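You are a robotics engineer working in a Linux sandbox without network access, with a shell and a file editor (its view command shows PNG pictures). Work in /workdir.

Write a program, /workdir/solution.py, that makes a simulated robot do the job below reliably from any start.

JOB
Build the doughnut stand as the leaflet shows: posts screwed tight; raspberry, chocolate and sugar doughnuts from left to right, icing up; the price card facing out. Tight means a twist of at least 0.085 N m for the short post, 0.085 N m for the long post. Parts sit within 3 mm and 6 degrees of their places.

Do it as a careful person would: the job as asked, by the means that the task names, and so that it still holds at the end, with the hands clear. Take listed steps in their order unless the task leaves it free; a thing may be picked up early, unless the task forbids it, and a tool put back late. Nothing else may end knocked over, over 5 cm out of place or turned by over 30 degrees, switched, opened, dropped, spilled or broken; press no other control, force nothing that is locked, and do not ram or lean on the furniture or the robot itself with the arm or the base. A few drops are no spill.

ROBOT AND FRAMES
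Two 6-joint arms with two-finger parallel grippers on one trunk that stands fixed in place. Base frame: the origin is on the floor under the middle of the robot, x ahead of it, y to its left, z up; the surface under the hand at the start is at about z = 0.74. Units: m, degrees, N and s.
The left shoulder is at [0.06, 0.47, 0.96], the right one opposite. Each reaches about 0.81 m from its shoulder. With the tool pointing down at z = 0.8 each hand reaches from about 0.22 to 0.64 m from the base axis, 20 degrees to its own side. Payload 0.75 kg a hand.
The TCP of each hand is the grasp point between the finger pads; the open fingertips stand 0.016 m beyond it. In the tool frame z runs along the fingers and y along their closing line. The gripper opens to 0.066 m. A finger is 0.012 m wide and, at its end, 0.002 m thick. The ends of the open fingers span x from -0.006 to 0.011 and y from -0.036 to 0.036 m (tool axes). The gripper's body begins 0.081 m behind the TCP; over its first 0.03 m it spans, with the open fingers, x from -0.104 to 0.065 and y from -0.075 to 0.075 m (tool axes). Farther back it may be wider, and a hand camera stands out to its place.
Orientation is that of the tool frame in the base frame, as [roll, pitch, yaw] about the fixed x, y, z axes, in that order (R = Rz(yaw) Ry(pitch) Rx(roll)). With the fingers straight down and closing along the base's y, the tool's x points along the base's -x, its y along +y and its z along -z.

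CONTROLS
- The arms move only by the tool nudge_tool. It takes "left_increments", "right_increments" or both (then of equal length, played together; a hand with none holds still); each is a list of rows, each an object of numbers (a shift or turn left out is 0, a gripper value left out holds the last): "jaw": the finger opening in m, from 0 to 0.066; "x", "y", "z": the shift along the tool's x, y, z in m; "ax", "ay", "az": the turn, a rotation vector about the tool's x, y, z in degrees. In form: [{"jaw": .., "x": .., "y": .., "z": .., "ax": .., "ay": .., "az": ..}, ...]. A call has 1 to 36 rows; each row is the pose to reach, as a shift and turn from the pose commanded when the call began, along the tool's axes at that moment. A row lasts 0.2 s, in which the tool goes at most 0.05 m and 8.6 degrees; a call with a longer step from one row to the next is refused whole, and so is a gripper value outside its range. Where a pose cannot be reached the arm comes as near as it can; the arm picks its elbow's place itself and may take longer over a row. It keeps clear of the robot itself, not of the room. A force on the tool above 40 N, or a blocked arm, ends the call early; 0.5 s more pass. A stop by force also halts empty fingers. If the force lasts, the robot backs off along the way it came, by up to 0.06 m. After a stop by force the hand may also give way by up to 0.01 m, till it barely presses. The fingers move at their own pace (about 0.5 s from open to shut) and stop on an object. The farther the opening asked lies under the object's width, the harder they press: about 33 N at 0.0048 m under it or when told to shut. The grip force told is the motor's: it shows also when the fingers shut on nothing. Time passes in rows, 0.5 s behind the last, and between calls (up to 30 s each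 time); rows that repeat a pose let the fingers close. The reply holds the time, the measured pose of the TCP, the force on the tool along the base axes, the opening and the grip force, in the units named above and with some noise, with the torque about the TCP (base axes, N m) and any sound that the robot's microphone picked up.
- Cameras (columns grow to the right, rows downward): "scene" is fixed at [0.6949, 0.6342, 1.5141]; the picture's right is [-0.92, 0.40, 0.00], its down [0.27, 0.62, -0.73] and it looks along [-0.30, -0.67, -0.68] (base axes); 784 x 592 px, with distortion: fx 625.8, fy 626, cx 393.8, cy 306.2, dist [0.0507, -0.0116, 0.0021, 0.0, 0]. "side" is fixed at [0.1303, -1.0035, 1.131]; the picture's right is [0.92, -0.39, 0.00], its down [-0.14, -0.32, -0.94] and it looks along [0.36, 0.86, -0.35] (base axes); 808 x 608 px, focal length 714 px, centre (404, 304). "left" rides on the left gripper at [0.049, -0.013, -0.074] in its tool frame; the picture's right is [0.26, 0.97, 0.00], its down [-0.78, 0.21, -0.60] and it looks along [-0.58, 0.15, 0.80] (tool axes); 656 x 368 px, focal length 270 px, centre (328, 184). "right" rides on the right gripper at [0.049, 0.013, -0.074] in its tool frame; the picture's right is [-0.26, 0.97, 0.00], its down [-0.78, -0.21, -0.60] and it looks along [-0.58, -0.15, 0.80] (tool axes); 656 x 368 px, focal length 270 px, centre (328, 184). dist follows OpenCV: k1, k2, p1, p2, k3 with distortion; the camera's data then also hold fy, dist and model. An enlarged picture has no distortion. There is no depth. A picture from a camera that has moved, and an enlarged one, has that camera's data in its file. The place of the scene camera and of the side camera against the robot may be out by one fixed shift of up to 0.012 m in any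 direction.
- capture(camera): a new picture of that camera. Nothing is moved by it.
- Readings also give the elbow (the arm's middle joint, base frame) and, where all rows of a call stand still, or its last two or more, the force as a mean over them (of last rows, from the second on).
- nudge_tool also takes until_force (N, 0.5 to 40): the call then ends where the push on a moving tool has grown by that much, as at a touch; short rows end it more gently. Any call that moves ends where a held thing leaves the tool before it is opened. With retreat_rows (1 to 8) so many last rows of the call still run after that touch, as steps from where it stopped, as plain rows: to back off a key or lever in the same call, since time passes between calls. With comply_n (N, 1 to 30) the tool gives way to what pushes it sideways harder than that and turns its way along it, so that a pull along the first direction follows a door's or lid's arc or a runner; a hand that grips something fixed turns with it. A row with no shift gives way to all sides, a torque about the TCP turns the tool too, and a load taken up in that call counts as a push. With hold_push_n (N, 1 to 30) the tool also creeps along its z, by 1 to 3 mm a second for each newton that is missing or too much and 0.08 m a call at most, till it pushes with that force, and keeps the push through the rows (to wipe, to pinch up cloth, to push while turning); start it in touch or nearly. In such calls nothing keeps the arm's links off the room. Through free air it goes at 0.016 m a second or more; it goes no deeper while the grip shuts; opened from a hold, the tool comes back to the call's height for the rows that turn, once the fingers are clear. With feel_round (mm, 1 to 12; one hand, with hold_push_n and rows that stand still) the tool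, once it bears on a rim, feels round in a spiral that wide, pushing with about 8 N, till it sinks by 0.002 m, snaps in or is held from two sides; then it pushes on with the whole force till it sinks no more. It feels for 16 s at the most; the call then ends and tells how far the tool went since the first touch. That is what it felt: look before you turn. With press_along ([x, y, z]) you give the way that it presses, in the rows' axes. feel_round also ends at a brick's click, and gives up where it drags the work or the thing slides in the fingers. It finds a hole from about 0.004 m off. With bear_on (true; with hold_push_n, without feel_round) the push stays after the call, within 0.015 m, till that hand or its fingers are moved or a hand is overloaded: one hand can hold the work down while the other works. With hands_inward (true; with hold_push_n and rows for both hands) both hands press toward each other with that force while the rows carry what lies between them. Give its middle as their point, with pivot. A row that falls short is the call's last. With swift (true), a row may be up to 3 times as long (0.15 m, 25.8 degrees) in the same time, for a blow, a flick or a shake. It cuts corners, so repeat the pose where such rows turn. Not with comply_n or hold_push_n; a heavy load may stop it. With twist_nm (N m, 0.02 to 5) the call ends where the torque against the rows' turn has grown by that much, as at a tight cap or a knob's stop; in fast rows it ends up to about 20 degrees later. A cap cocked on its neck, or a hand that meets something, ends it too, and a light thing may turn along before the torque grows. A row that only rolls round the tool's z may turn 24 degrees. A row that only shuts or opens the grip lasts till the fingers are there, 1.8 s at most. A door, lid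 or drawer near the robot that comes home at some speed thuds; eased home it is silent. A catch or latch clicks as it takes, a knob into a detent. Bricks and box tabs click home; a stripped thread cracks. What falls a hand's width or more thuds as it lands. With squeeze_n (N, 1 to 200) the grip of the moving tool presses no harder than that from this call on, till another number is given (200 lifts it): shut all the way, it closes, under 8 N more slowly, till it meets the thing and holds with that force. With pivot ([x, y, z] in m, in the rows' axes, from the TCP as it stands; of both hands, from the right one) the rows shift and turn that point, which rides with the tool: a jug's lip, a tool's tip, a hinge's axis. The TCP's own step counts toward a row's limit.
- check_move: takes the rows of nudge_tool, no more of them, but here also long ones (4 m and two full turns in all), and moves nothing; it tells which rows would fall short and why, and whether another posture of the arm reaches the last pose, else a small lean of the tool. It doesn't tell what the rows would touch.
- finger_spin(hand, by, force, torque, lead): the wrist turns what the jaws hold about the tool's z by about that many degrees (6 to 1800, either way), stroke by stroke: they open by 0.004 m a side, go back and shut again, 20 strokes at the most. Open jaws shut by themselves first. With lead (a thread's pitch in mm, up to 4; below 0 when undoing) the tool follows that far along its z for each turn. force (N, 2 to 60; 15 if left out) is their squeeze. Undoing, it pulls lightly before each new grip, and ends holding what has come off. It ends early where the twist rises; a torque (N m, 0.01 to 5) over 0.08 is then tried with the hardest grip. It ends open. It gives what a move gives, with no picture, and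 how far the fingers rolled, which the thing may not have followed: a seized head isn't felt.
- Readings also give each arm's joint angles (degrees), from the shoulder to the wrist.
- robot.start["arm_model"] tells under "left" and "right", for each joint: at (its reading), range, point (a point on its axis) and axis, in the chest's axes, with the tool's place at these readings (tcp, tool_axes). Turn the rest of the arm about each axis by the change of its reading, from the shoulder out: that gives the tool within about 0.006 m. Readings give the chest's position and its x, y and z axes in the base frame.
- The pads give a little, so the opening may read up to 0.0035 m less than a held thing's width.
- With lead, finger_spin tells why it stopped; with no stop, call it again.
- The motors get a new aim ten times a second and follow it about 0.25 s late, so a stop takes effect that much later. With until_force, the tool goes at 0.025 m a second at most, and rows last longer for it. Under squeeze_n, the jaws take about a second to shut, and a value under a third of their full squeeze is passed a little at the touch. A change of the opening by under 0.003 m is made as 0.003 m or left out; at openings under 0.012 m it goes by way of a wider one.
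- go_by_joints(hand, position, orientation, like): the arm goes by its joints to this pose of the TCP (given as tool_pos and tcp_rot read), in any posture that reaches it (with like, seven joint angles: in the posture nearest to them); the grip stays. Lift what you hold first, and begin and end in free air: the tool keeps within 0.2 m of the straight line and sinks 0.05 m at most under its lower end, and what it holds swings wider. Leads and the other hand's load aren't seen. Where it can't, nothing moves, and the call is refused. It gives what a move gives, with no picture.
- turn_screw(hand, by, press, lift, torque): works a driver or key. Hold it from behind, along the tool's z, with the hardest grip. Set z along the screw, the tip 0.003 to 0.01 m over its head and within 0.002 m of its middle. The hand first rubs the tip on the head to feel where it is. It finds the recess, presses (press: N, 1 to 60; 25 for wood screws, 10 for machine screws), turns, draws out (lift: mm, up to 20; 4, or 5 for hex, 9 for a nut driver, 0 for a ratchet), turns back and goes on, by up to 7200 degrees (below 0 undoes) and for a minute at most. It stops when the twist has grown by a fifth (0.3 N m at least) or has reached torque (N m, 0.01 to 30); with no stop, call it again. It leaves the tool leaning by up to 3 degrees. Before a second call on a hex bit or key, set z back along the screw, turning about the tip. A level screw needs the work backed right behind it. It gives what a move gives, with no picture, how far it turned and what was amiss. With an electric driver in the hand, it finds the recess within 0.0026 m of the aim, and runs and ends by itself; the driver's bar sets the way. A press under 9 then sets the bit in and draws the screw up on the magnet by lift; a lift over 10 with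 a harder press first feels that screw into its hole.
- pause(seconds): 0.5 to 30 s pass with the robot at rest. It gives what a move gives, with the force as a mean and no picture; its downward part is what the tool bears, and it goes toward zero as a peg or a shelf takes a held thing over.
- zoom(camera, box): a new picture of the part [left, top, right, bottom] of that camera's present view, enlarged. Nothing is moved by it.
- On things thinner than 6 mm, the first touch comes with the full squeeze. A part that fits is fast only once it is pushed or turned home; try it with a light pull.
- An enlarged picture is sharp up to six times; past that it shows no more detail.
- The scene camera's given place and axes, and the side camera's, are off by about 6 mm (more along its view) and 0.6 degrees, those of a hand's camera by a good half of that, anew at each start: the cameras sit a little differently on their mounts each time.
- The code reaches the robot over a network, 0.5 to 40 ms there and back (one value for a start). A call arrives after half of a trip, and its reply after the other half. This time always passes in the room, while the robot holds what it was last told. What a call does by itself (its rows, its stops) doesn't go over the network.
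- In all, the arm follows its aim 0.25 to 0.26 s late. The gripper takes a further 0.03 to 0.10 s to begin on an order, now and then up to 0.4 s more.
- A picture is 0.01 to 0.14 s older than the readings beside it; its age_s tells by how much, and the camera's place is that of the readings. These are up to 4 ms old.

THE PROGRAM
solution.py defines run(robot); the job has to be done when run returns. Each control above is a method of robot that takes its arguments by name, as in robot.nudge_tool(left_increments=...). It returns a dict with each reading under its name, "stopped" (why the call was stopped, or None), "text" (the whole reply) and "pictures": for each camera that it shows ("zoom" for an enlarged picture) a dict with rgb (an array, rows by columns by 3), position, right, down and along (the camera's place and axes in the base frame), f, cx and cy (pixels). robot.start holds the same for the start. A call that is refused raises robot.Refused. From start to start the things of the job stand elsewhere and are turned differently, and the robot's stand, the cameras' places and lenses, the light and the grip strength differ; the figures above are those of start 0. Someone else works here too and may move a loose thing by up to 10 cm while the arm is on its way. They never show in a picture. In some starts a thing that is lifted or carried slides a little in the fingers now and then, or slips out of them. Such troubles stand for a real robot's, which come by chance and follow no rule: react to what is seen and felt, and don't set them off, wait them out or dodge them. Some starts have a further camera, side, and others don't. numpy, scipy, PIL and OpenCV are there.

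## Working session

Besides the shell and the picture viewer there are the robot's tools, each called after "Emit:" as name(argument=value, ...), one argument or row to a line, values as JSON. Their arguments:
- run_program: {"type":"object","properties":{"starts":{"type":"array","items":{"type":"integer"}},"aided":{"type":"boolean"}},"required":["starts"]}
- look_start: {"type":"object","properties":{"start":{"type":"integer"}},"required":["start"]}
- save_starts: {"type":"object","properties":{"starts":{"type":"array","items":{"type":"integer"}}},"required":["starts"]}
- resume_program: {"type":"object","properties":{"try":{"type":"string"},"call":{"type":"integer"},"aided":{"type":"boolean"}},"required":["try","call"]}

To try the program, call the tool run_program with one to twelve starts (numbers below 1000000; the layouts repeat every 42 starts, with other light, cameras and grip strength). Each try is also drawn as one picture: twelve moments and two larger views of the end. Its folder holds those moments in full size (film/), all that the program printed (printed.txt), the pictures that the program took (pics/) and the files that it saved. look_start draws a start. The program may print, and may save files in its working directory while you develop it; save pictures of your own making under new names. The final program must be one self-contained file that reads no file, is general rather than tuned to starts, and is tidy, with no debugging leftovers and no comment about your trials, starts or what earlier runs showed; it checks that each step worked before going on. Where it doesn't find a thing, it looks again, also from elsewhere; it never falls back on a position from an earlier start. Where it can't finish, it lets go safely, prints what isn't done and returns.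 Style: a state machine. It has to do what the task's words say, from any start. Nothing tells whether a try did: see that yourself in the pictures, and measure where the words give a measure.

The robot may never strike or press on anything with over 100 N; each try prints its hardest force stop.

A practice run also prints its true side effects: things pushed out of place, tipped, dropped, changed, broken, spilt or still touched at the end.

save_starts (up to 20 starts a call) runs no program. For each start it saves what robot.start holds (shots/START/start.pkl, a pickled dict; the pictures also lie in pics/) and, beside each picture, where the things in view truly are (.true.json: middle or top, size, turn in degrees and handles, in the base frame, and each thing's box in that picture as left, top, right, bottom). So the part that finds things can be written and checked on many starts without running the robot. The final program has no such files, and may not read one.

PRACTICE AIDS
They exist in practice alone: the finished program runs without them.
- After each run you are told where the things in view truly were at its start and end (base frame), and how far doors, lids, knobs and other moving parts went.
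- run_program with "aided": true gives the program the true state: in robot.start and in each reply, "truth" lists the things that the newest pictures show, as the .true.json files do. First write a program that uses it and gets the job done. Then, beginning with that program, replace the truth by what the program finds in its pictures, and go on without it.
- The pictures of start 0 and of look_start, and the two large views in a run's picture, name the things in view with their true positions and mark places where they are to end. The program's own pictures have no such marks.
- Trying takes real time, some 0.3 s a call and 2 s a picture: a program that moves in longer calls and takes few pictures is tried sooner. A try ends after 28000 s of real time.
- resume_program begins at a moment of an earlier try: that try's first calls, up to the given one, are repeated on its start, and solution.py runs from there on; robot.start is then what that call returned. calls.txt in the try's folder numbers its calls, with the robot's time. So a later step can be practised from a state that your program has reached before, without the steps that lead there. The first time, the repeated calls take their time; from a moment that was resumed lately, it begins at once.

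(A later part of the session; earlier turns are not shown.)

```bash
cd /workdir; cd dev; python3 judge.py 054; cd ..; F='veins\|   fit\|   held \|press\|picked\|find_base\|roll\|play\|hauled\|outlines'; grep -v "$F" runs/054_start55/trace.txt | awk '$1+0>=780 && $1+0<1200' | cut -c1-250
```

```text
054_start42 OK  sb 1 | rasp 0.9 0.9 0.1 post 819 | choc 2.3 2.0 0.3 1.2 | sugar 0.9 2.0 0.6 | card 0.3 z791 yaw 0 t0 | tw [0.085, 0.085, 0.085] t 1838.6
054_start44 OK  sb 1 | rasp 0.2 1.4 0.2 post 819 | choc 0.7 0.7 2.1 0.7 | sugar 0.3 0.7 1.4 | card 0.6 z791 yaw 0 t0 | tw [0.085, 0.085, 0.085] t 1942.2
054_start47 OK  sb 1 | rasp 1.7 1.1 1.3 post 819 | choc 1.0 1.0 0.5 0.5 | sugar 0.5 0.5 1.8 | card 1.8 z791 yaw 0 t0 | tw [0.085, 0.085, 0.085] t 1646.0
054_start54 OK  sb 1 | rasp 0.6 1.0 1.7 post 819 | choc 2.0 0.3 2.0 2.0 | sugar 0.4 0.8 0.4 | card 1.2 z791 yaw 0 t0 | tw [0.085, 0.085, 0.085] t 1769.4
054_start55 BAD sb 11 | rasp 0.3 0.3 -- | choc -- -- -- -- | sugar -- -- -- post 819 | card -- | tw [0.085, 0.085, 0.085] t 1780.4
054_start58 BAD sb 11 | rasp 1.1 3.1 0.4 post 819 | choc 1.2 1.2 0.5 1.2 | sugar 1.0 0.5 1.0 | card 0.3 z791 yaw 0 t0 | tw [0.085, 0.085, 0.085] t 2265.1
054_start59 OK  sb 0 | rasp 1.0 1.5 2.4 post 819 | choc 1.0 0.9 1.0 0.5 | sugar 1.7 0.7 1.3 | card 1.5 z791 yaw 0 t0 | tw [0.085, 0.085, 0.085] t 1495.1
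054_start72 OK  sb 0 | rasp 0.9 1.3 1.3 post 819 | choc 1.8 1.2 1.4 2.0 | sugar 0.6 1.6 0.8 | card 1.2 z791 yaw 0 t0 | tw [0.085, 0.085, 0.085] t 1633.0
850s c575 v87 == call 575 DOUGHNUTS
850s c575 v87 ferry
864s c578 v88 pick right raspberry [ 436. -236.  746.] tilt 0 az 40
878s c590 v91 set_down [280. -68. 740.]
886s c596 v91 == call 596 DOUGHNUTS
886s c596 v91 pick left raspberry [280.8 -66.5 740. ] tilt 10 az -110
900s c599 v92 == call 599 DOUGHNUTS
900s c599 v92 pick left raspberry [289.7 -59.7 740.1] tilt 0 az -120
915s c610 v95 thread_ring 0
930s c619 v96 == call 619 CENTRE
932s c621 v97    stack 0 1 raspberry [-0.4 -1. ] true [-0.1 -0.3]
932s c621 v97 == call 621 DOUGHNUTS
932s c621 v97 ferry
944s c624 v98 pick right raspberry [ 660.  -226.9  743. ] tilt 20 az -0
959s c636 v101 set_down [280. -68. 740.]
976s c643 v101 == call 643 DOUGHNUTS
976s c643 v101 pick left raspberry [280.3 -68.5 740. ] tilt 10 az -30
995s c647 v102 == call 647 DOUGHNUTS
995s c647 v102 pick left raspberry [289.  -68.1 740. ] tilt 0 az -110
1009s c656 v105 thread_ring 0
1026s c670 v106 == call 670 CENTRE
1028s c672 v107    stack 0 2 raspberry [ 0.8 -0.3] true [-0.1 -0.3]
1028s c672 v107 == call 672 DOUGHNUTS
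1028s c672 v107 PRINT Setback in DOUGHNUTS: no raspberry can be brought to the stand
1028s c672 v107    at fetch < doughnuts < work
1036s c675 v107 survey
1090s c714 v126 bench {'disc': 0, 'card': 1, 'raspberry': 1, 'chocolate': 4, 'sugar': 3, 'overturned doughnut': 0, 'short post': 0, 'long post': 0} base [346.   95.7] -70
1102s c720 v129 study True raspberry [ 344.6 -361.2  747.6] lean 6 to 164 {'name': 'mini raspberry doughnut', 'centre': [0.342, -0.365, 0.756], 'size': [0.056, 0.053, 0.021], 'yaw': 134.0, 'tilt': 0, 'foot_top_z': [0.746, 0.767]}
1102s c720 v129 == call 720 DOUGHNUTS
1102s c720 v129 PRINT Setback in DOUGHNUTS: no raspberry can be brought to the stand
1102s c720 v129    at fetch < doughnuts < work
1110s c723 v129 survey
1164s c763 v148 bench {'disc': 0, 'card': 1, 'raspberry': 1, 'chocolate': 4, 'sugar': 3, 'overturned doughnut': 0, 'short post': 0, 'long post': 0} base [346.6  95.9] -70
1176s c769 v151 study True raspberry [ 344.8 -360.9  747.6] lean 6 to 167 {'name': 'mini raspberry doughnut', 'centre': [0.342, -0.365, 0.756], 'size': [0.056, 0.053, 0.021], 'yaw': 134.0, 'tilt': 0, 'foot_top_z': [0.746, 0.767]}
1176s c769 v151 == call 769 DOUGHNUTS
1176s c769 v151 PRINT Setback in DOUGHNUTS: no raspberry can be brought to the stand
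1176s c769 v151    at fetch < doughnuts < work
1184s c772 v151 survey
```

```bash
cd /workdir; F='veins\|find_base\|roll\|hauled\|outlines'; grep -v "$F" runs/054_start58/trace.txt | awk '$1+0>=1330 && $1+0<1680' | cut -c1-250
```

```text
1332s c892 v133    stack 2 1 sugar [-1. -2.] true [-0.9 -1.5]
1343s c897 v134    retaken True right tilt 0 0.051
1355s c908 v135    stack 2 1 sugar [-1.1 -0.3] true [-0.9 -0.5]
1355s c908 v135 == call 908 DOUGHNUTS
1355s c908 v135 pick right sugar [ 512. -296.  746.] tilt 0 az 20
1363s c910 v136    fit sugar  [ 2.2  0.6  0.   0.  -0.  -0. ] s1.00
1364s c912 v137    fit sugar  [-0.  -0.2  0.   0.  -0.   0. ] s0.97
1372s c918 v138    held sugar [ 0.7  0.2 -0.2] [ 0. -0. -0.] s1.00
1372s c918 v138    picked True 0.046 3.8
1372s c918 v138 thread_ring 2
1376s c920 v139    held sugar [-0.2 -0.1 -0.1] [ 0.  0. -0.] s0.54
1389s c930 v139 == call 930 CENTRE
1393s c932 v140    stack 2 2 sugar [ 0.5 -0.2] true [0.1 0.5]
1393s c932 v140 == call 932 DOUGHNUTS
1393s c932 v140 pick right sugar [ 632. -340.  746.] tilt 10 az 10
1400s c934 v141    fit sugar  [-1.1  0.4  0.   0.  -0.  -0. ] s1.00
1402s c936 v142    fit sugar  [-0.3 -0.1  0.   0.  -0.   0. ] s1.00
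1408s c941 v143    held sugar [-1.5  0.6  0.9] [-0.   0.1  0. ] s0.93
1408s c941 v143    picked True 0.051 1.8
1408s c941 v143 thread_ring 2
1413s c943 v144    held sugar [-0.6  0.   0.2] [-0. -0. -0.] s0.48
1422s c950 v144 == call 950 CENTRE
1426s c952 v145    stack 2 3 sugar [ 0.1 -0. ] true [-0.9 -0.5]
1426s c952 v145 == call 952 CARD
1426s c952 v145 pick left card [340. 392. 752.] tilt 0 az -60
1441s c959 v148    fit card  [ 0.8  5.4 -1.   5.1  0.1  0.3] s0.85
1443s c961 v149    fit card  [ 0.2  0.8 -0.4  0.8  0.3  0.2] s0.86
1449s c966 v150    picked True 0.0018 32.8
1449s c966 v150 insert_card
1460s c974 v151    press 0.7 of 8.0 [0.4 0.8]
1472s c987 v153    press 5.5 of 5.5 [-0.4  0.2]
1478s c994 v153    press 9.1 of 9.0 [-0.1 -0.3]
1481s c997 v153    play 0.9
1484s c1001 v153    press 11.2 of 12.0 [ 0.5 -0.1]
1486s c1003 v153 == call 1003 INSPECT
1500s c1011 v157    fit card  [  0.6   3.3 -12.7   7.1  -0.7  -0.1] s0.67
1500s c1011 v157 card [  0.6   3.3 -12.7   7.1  -0.7  -0.1]
1500s c1011 v157 == call 1011 CARD
1500s c1011 v157 PRINT Setback in CARD: no card can be brought to the stand
1500s c1011 v157    at fetch < card < work
1505s c1014 v157 survey
1560s c1053 v176 bench {'disc': 0, 'card': 1, 'raspberry': 0, 'chocolate': 0, 'sugar': 0, 'overturned doughnut': 0, 'short post': 0, 'long post': 0} base [402.1  59.9] -137
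1560s c1053 v176 == call 1053 CARD
1560s c1053 v176 pick left card [340. 392. 752.] tilt 0 az -60
1575s c1060 v179    fit card  [0. 0. 0. 0. 0. 0.] s0.00
1575s c1060 v179 PRINT Setback in CARD: the card is not where it was
1575s c1060 v179    at measure < pick < fetch < card < work
1580s c1063 v179 survey
1636s c1104 v198 bench {'disc': 0, 'card': 1, 'raspberry': 0, 'chocolate': 0, 'sugar': 0, 'overturned doughnut': 0, 'short post': 0, 'long post': 0} base [402.7  59.8] -137
1636s c1104 v198 == call 1104 CARD
1636s c1104 v198 pick left card [340. 392. 752.] tilt 0 az -60
1651s c1111 v201    fit card  [0. 0. 0. 0. 0. 0.] s0.00
1651s c1111 v201 PRINT Setback in CARD: the card is not where it was
1651s c1111 v201    at measure < pick < fetch < card < work
1656s c1114 v201 survey
```

```bash
cd /workdir; cat src/65_plan.py
```

```text
# ---------------------------------------------------------------- planning: how to take a part and how to put it
APPROACH, UPRIGHT_REACH, WRIST_REACH, MOST_MOVES = 0.065, 0.567, 156, 5
TILTS = (0, 10, 20, 30, 38, 45, 50)
SLAB_SPOTS = block((-0.12, -0.03, 0.0), (0.12, 0.05, 0.0), 0.03)


def awkwardness(arm, tools, opening, obstacles, caution=1.0):
    """What it costs to pass through these tool poses; infinite if it cannot be done with the due margins."""
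    joints = [arm.joints_for(tool) for tool in tools]
    if any(q is None for q in joints):
        return np.inf
    spare = np.minimum(joints - JOINT_LOW - (0, 0, 6, 0, 0, 0), JOINT_HIGH - joints).min()
    if spare < 2.0 * caution:
        return np.inf
    points = hand_points(opening)
    placed = np.array([apply(tool, points) for tool in tools])
    room = clearance(placed, obstacles).min()
    if room < 0.003 * caution or placed[..., 2].min() < TABLE - 0.001 or placed[:, :len(HAND_BODY), 2].min() < TABLE + 0.014:
        return np.inf
    return (4 * ramp(room, 0.016, 0.003) ** 2 + 2 * ramp(spare, 16.0, 2.0)
            + abs(joints[0][3]) / 60 + abs(joints[0][5]) / 150)


def cheapest(options):
    """Of (cost, choice) pairs the one that costs least; (inf, None) if none can be done."""
    return min((option for option in options if option[0] < np.inf), key=lambda option: option[0],
               default=(np.inf, None))


def pick_options(arm, bench, thing, tilt, without=(), caution=1.0):
    """The cost and the tool rotation of each grip on a part with this tilt, maybe without some of its neighbours."""
    obstacles = bench.obstacles(but=(thing, *without), under=thing.place)
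    for rotation in thing.grip_rotations(tilt):
        grip = thing.grip_pose(rotation)
        tools = [grip @ pose((0.0, 0.0, -back)) for back in (0.0, 0.02, APPROACH)] + [shifted(grip, 0.04 * UP)]
        yield awkwardness(arm, tools, thing.open_jaw, obstacles, caution) + 4 * abs(rotation[2, 1]), rotation


def plan_pick(arm, bench, thing, tilt, without=(), caution=1.0):
    return cheapest(pick_options(arm, bench, thing, tilt, without, caution))


def unseen_marble(arm, tool, stand):
    """The share of the marble that the hand's camera misses from this tool pose."""
    local = apply(inverse(tool @ arm.mount()), stand.place(SLAB_SPOTS))
    return np.mean(np.any(np.abs(local[:, :2]) * HAND_FOCAL > local[:, 2:] * HAND_PICTURE / 2, axis=1))


def plan_glance(arm, bench):
    """A tool pose close to the present one from which more of the marble shows."""
    obstacles = bench.obstacles()
    tools = [shifted(arm.tool, (x, y, 0.03)) @ pose(rotation=rot_y(tilt))
             for x in (-0.03, 0.0, 0.03) for y in (-0.03, 0.0, 0.03) for tilt in (0, 10)]
    return cheapest((awkwardness(arm, [tool], arm.opening, obstacles) + 30 * unseen_marble(arm, tool, bench.stand), tool)
                    for tool in tools if clearance(apply(tool, moving_points(arm)), obstacles) > 0.01)[1]


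def plan_put(arm, bench, thing, held, target, hover, on_stand=True, caution=1.0):
    """The cost and the tool pose of the best way to lower a held part on to the target from hover above it.

    A doughnut may be let go a little above its place, where the hand would meet the post's top.
    """
    obstacles = bench.obstacles(but=[thing], under=target[:3, 3])

    def option(spin):
        tool = target @ pose(rotation=rot_z(spin)) @ inverse(held)
        above = shifted(tool, hover * UP)
        unseen = unseen_marble(arm, above, bench.stand) if on_stand else 0.0
        for drop in (0.0, 0.006, 0.012, 0.018) if on_stand and thing.is_ring else (0.0,):
            low = shifted(tool, drop * UP)
            tools = [low, shifted(low, 0.02 * UP), shifted(low, 0.05 * UP), above, low @ pose((0.0, 0.0, -0.04))]
            cost = awkwardness(arm, tools, thing.release_jaw, obstacles, caution)
            yield cost + drop / 0.006 + 3 * unseen, low
            if cost < 2.0:
                return

    spins = (0,) if thing.kind == "card" else range(0, 360, 10)
    return cheapest(choice for spin in spins for choice in option(spin))


def fitting_tilts(thing):
    """The tilts of the hand with which a part can be fitted, or turned over."""
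    return {"card": (0, -12, 12, 24), "disc": TILTS[:2], OVERTURNED: TILTS[-1:]}.get(thing.kind, TILTS[:-1])


def ferry_tilts(thing):
    """The tilts of the hand against a part with which it can be set down upright."""
    return TILTS if thing.is_upright else TILTS + (-15, -30) if thing.is_round else (45, 55, 65, 75, -45, -55, -65)


def plan_fitting(arm, bench, thing, target, hover, caution=1.0):
    """The cost and the tool rotation of a grip with which a part can go straight to its place on the stand.

    Only for the card does it matter there from which side it was taken.
    """
    def options(tilt):
        grips = list(pick_options(arm, bench, thing, tilt, caution=caution))
        for cost, rotation in grips if thing.kind == "card" else [cheapest(grips)]:
            if cost < np.inf:
                put = plan_put(arm, bench, thing, thing.in_grip(thing.grip_pose(rotation)), target, hover, caution=caution)[0]
                yield cost + put + abs(tilt) / 12 + 3 * (tilt > 30), rotation

    return cheapest(option for tilt in fitting_tilts(thing) if thing.is_upright for option in options(tilt))


def best_fitting(arm, bench, thing, target, hover):
    """What fitting a round part would cost if it lay handy for this arm."""
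    return min(tilt / 12 + plan_put(arm, bench, thing, inverse(thing.grip_pose(tool_rotation(0, tilt))) @ thing.pose,
                                    target, hover)[0] for tilt in TILTS[:3])


def plan_overhead(arms, bench, eye, working):
    """Up to four unlike ways (arm and tool pose) to look down from this place; first that of the arm at work."""
    obstacles, ways = bench.obstacles(), []
    handicaps = {arm: 4 * (arm is not working) + 12 * bench.stand.dazzles(arm) for arm in arms}

    def option(arm, rotation):
        tool = pose(eye - rotation @ arm.mount()[:3, 3], rotation)
        cost = awkwardness(arm, [tool], WIDE_OPEN, obstacles) + 3 * unseen_marble(arm, tool, bench.stand)
        return cost + handicaps[arm], (arm, tool)

    options = [option(arm, tool_rotation(azimuth, tilt))
               for arm in arms for azimuth in range(0, 360, 15) for tilt in (-17, -24, -31)]
    while len(ways) < 4 and (way := cheapest(options)[1]) is not None:
        ways.append(way)
        options = [(cost + 5 * (arm is way[0]), (arm, tool)) for cost, (arm, tool) in options
                   if arm is not way[0] or tool[:3, 1] @ way[1][:3, 1] < 0.6]
    return ways


def plan_regrip(arms, bench, ring, working):
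    """The arm and the tool pose with which a doughnut on its post can be gripped, if need be by its upper part."""
    obstacles = bench.obstacles(under=ring.place)

    def option(arm, rotation, rise):
        grip = shifted(ring.grip_pose(rotation), rise * UP)
        tools = [grip, shifted(grip, 0.02 * UP), shifted(grip, 0.05 * UP), grip @ pose((0.0, 0.0, -0.04))]
        cost = awkwardness(arm, tools, WIDE_OPEN, obstacles, 0.6) + 3 * unseen_marble(arm, tools[-1], bench.stand)
        return cost + lean(rotation[:, 2]) / 15 + rise / 0.004 + 2 * (arm is not working), (arm, grip)

    return cheapest(option(arm, tool_rotation(azimuth, tilt), rise) for arm in arms for tilt in TILTS
                    for azimuth in range(0, 360, 15) for rise in (0.001, 0.005))[1]


class Spots:
    """The free spots for a part, each with how ill it suits the arm that is to take the part from there."""

    def __init__(self, bench, thing, receiver, keep_off=()):
        self.bench, self.thing, self.receiver, self.grip_costs = bench, thing, receiver, {}
        others = [part for part in bench.obstacles(but=[thing]) if part is not bench.tray] + list(keep_off)
        gap = np.min([footprint_gap(MAP, part) for part in others], axis=0)
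        away, span = flat_distance(MAP, thing.place), flat_distance(MAP, receiver.shoulder)
        free = (gap > 0.042) & (bench.margins > 0.05) & (np.abs(footprint_gap(MAP, bench.tray)) > 0.04)
        strains = 25 * np.maximum(span - 0.56, 0.0) + 4 * ramp(gap, 0.09, 0.042) ** 2 + 2 * away
        self.strains = np.where(free & (away > 0.04), strains, np.inf)

    def grip_cost(self, spot):
        key, moved = tuple(spot[:2, 3]), Thing(self.thing.kind, spot)
        if key not in self.grip_costs:
            self.grip_costs[key] = 15.0
            for tilt in dict.fromkeys(fitting_tilts(moved) + TILTS):
                if plan_pick(self.receiver, self.bench, moved, tilt, without=[self.thing])[1] is not None:
                    self.grip_costs[key] = tilt / 12 + 6 * (tilt not in fitting_tilts(moved)[:4])
                    break
        return self.grip_costs[key]

    def best(self, arm, held, tries=10):
        """The cost and the pose of the best spot on which this arm can set the part down, as it holds it."""
        reach = 0.575 + HAND_LENGTH * np.sin(np.radians(lean(held[:3, 2])))
        strains, best = np.where(flat_distance(MAP, arm.shoulder) < reach, self.strains, np.inf), (np.inf, None)
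        for _ in range(tries):
            place, strain = peak_of(-strains)
            if -strain + 1.0 >= best[0]:
                break
            spot = pose(np.r_[place, self.bench.floor_at(place)])
            cost = plan_put(arm, self.bench, self.thing, held, spot, 0.04, on_stand=False)[0] - strain
            if cost < best[0]:
                best = cheapest([best, (cost + self.grip_cost(spot), spot)])
            strains[flat_distance(MAP, place) < 0.03] = np.inf
        return best


def plan_ferry(arms, bench, thing, receiver, keep_off=(), caution=1.0):
    """How to move a part to a free spot that suits the receiving arm: arm, tool rotation and spot."""
    spots = Spots(bench, thing, receiver, keep_off)

    def option(arm, tilt):
        cost, rotation = plan_pick(arm, bench, thing, tilt, caution=caution)
        if rotation is None:
            return np.inf, None
        put, spot = spots.best(arm, thing.in_grip(thing.grip_pose(rotation)))
        return cost + put + abs(tilt) / 20, (arm, rotation, spot)

    return cheapest(option(arm, tilt) for arm in arms for tilt in ferry_tilts(thing))


def nearest_arm(arms, place):
    return min(arms, key=lambda arm: flat_distance(arm.shoulder, place))


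def plan_clearing(arms, bench, thing, caution):
    """The cost of a ferry for a neighbour that keeps the hands from this part, and the neighbour with that ferry."""
    def ease(without):
        return min(plan_pick(arm, bench, thing, tilt, without=without, caution=caution)[0]
                   for arm in arms for tilt in ferry_tilts(thing))

    def option(other):
        keep_off = [prism(thing.place, TABLE, radius=0.12)]
        cost, plan = plan_ferry(arms, bench, other, nearest_arm(arms, other.place), keep_off, caution)
        return cost + 10 * other.moves, plan and (other, *plan)

    in_the_way = sorted((other for other in bench.things if other is not thing and other.kind != "card"
                         and flat_distance(other.place, thing.place) < 0.16),
                        key=lambda other: -flat_distance(other.place, thing.place))
    for other in list(in_the_way):
        if ease([rest for rest in in_the_way if rest is not other]) < np.inf:
            in_the_way.remove(other)
    return cheapest(map(option, in_the_way)) if ease(in_the_way) < np.inf else (np.inf, None)


def plan_detour(arms, bench, things, receiver):
    """A ferry that brings one of these parts within the receiving arm's grasp; with narrow margins if need be."""
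    for caution in (1.0, 0.1):
        options = [(cost + 3 * thing.moves, (thing, *plan))
                   for thing in things if thing.kind != "card" and thing.moves < MOST_MOVES
                   for cost, plan in [plan_ferry(arms, bench, thing, receiver, caution=caution)] if plan]
        ferry = cheapest(options or [plan_clearing(arms, bench, thing, caution) for thing in things])[1]
        if ferry is not None:
            return ferry
    return None


# ---------------------------------------------------------------- planning: how to drag the base into reach
# Places on the table and the slab's turn are complex numbers here.
DRAG_STEP, DRAG_RADIUS = 0.01, 0.11     # the radius sets how readily the slab turns when it is pulled
DRAG_GRIPS = [(turn, tilt) for tilt in (0, 20, 35) for turn in (90, -90, 60, -60, 120, -120)]
SLAB_RIM = np.array([x + 1j * y for x, y, _ in block(-SLAB / 2, SLAB / 2, 0.03)
                     if np.isclose(abs(x), SLAB[0] / 2) or np.isclose(abs(y), SLAB[1] / 2)])
SLAB_RIM = np.unique(SLAB_RIM)


def planar(points):
    return np.asarray(points)[..., 0] + 1j * np.asarray(points)[..., 1]


def out_of_reach(centre, turn, bench):
    """By how much the slab lies too far off, too near the leaflet or the trunk, or too far turned, to be worked on.

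    One of the hands has to stand upright over each stud, and the left one has to bring the posts and the card.
    Its wrist turns less than a full turn, so the card can be brought any way round only if it can be taken both ways.
    """
    places = centre[..., None] + turn[..., None] * planar(np.vstack([STUDS, SLOT]))
    left, right = (places - planar(SHOULDERS[hand]) for hand in ("left", "right"))
    ahead = ((planar(bench.leaflet[:3, 3]) - places) / planar(bench.leaflet[:3, 0])).real
    reversed_grip = abs(np.angle(-planar(bench.holder[:3, 0]) / planar(bench.holder[:3, 3] - SHOULDERS["left"]), deg=True))
    wrist = np.minimum(np.abs(np.angle(turn[..., None] / left[..., 3:], deg=True)), reversed_grip) - WRIST_REACH
    return np.max([np.minimum(abs(left), abs(right)) - UPRIGHT_REACH, abs(left) - (0.65, 0.65, 0.65, 0.575), 0.08 - ahead,
                   0.235 - places.real, np.broadcast_to(0.002 * wrist, places.shape)], axis=(0, -1))


def dragged(centre, turn, stud, way, steps=20):
    """The slab's centres and turns, a step apart, while a stud is pulled the given way."""
    centres, turns = [], []
    for _ in range(steps):
        lever = turn * stud
        turn = turn * np.exp(1j * (np.conj(lever) * way).imag * DRAG_STEP / (DRAG_RADIUS ** 2 + np.abs(lever) ** 2))
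        centre = centre + lever + way * DRAG_STEP - turn * stud
        centres.append(centre)
        turns.append(turn)
    return np.stack(centres, -1), np.stack(turns, -1)


def drag_grip(arms, bench, stud, shift):
    """The arm and the tool pose with which a stud is best pulled; it closes along the way, or nearly so."""
    obstacles = bench.obstacles(under=bench.stand.place(STUDS[stud] + STUD_HEIGHT * UP))

    def option(arm, turn, tilt):
        rotation = tool_rotation(heading(shift) + turn, tilt)
        tips = bench.stand.place(STUDS[stud]) + (0.003 + 0.0055 * np.sin(np.radians(tilt))) * UP
        grip = pose(tips + 0.005 * UP - rotation @ (FINGERTIP - 0.005 * UP), rotation)
        tools = [shifted(grip, part * shift + rise * UP) for part in (0.0, 0.5, 1.0) for rise in (0.0, 0.05)]
        return awkwardness(arm, tools, 0.03, obstacles) + tilt / 15 + abs(abs(turn) - 90) / 20, (arm, grip)

    return cheapest(option(arm, *grip) for arm in arms for grip in DRAG_GRIPS)[1]


class DragSearch:
    """Seeks up to four drags that bring the base into reach, keeping a margin to all that has to stay put."""

    def __init__(self, arms, bench, margin, overhang):
        self.arms, self.bench, self.margin = arms, bench, margin
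        self.start = planar(bench.stand.pose[:3, 3]), planar(bench.stand.pose[:3, 0])
        self.gaps = np.min([footprint_gap(MAP, part) for part in bench.fixtures()]
                           + [bench.margins + margin + overhang], axis=0)
        self.things = [thing for thing in bench.things if thing.is_round]
        self.places = planar(np.reshape([thing.place for thing in self.things], (-1, 3)))
        self.studs, self.ways = np.broadcast_arrays(planar(STUDS)[:, None], np.exp(1j * np.radians(np.arange(0, 360, 15))))
        x, y, yaw = np.mgrid[-35:36, -35:36, -36:37]
        centres, turns = self.start[0] + 0.01 * (x + 1j * y), self.start[1] * np.exp(1j * np.radians(5 * yaw))
        goals = np.array([self.arrived(*row) & (self.room(*row) >= margin) for row in zip(centres, turns)])
        self.to_go = 0.01 * ndimage.distance_transform_edt(~goals)

    def arrived(self, centres, turns):
        return out_of_reach(centres, turns, self.bench) < -0.008

    def room(self, centres, turns):
        rim = centres[..., None] + turns[..., None] * SLAB_RIM
        return at_place(self.gaps, np.stack([rim.real, rim.imag], -1)).min(-1)

    def nearness(self, centres, turns):
        local = (self.places - centres[..., None]) / turns[..., None]
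        return np.hypot(np.maximum(np.abs(local.real) - SLAB[0] / 2, 0), np.maximum(np.abs(local.imag) - SLAB[1] / 2, 0))

    def cell(self, centre, turn):
        shift = (centre - self.start[0]) / 0.01
        return tuple(np.clip(np.rint([shift.real + 35, shift.imag + 35, np.angle(turn / self.start[1], deg=True) / 5 + 36]),
                             0, np.array(self.to_go.shape) - 1).astype(int))

    def grippable(self, starts, ends):
        """Whether one arm with one grip reaches both ends of a pull."""
        can = np.zeros(ends.shape, bool)
        for arm in self.arms:
            for turn, tilt in DRAG_GRIPS:
                slant = HAND_LENGTH * np.sin(np.radians(tilt)) * np.exp(1j * np.radians(turn))
                wrist = planar(arm.shoulder) + slant * self.ways
                can |= (np.abs(starts - wrist) < 0.575)[..., None] & (np.abs(ends - wrist[..., None]) < 0.575)
        return can

    def expand(self, cost, centre, turn, swept, route):
        """All that one more drag leads to, each with whether it is in reach."""
        centres, turns = dragged(centre, turn, self.studs, self.ways)
        here = np.array([centre]), np.array([turn])
        free = self.room(centres, turns) >= min(self.margin, self.room(*here)[0] - 0.001)
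        free = np.logical_and.accumulate(free, axis=-1)
        free &= self.grippable(centre + turn * self.studs, centres + turns * self.studs[..., None])
        free[..., 0] = False
        met = self.nearness(centres, turns) < np.minimum(RING_RADIUS + 0.014, self.nearness(*here)[0] - 0.002)
        met = np.logical_or.accumulate(met, axis=-2)
        costs = cost + 1 + 8 * DRAG_STEP * np.arange(centres.shape[-1]) + 1.2 * (met & ~swept).sum(-1)
        arrived = self.arrived(centres, turns)
        for index in map(tuple, np.argwhere(free)):
            run = np.s_[index[0], index[1], :index[2] + 1]
            leg = (index[0], self.ways[index[:2]], centres[run], turns[run], met[index])
            yield arrived[index], (costs[index], centres[index], turns[index], swept | met[index], route + [leg])

    def routes(self):
        """Routes into reach, the cheapest first. A leg is a stud, a way, the slab's poses and the parts it meets."""
        frontier, plans, visited = [(0.0, *self.start, np.zeros(len(self.things), bool), [])], [], set()
        for _ in range(4):
            reached = [entry for node in frontier for entry in self.expand(*node)]
            plans += [node for arrived, node in reached if arrived]
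            bound, frontier = min((node[0] for node in plans), default=np.inf), []
            underway = [(self.cell(*node[1:3]), node) for arrived, node in reached if not arrived and node[0] + 1 < bound]
            for cell, node in sorted(underway, key=lambda entry: entry[1][0] + 45 * self.to_go[entry[0]]):
                if len(frontier) < 60 and tuple(np.array(cell) // 2) not in visited:
                    visited.add(tuple(np.array(cell) // 2))
                    frontier.append(node)
        return [node[-1] for node in sorted(plans, key=lambda node: node[0])]


def plan_drag(arms, bench):
    """The next drag: the arm, its grip, the shift, the loose parts in its way, and the lane of the whole route."""
    for margin, overhang in ((0.016, -0.008), (0.008, 0.01), (0.003, 0.04)):
        search = DragSearch(arms, bench, margin, overhang)
        for route in search.routes()[:200]:
            stud, way, centres, _, met = route[0]
            shift = DRAG_STEP * len(centres) / np.ceil(len(centres) / 10) * np.array([way.real, way.imag, 0.0])
            grip = drag_grip(arms, bench, stud, shift)
            if grip is not None:
                lane = [prism((centre.real, centre.imag), MARBLE, SLAB[:2] / 2, yaw=np.angle(turn, deg=True))
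                        for leg in route for centre, turn in zip(leg[2][::-2], leg[3][::-2])]
                return *grip, shift, [search.things[k] for k in np.flatnonzero(met)], lane
    raise Setback("there is no way to drag the base into reach")
```

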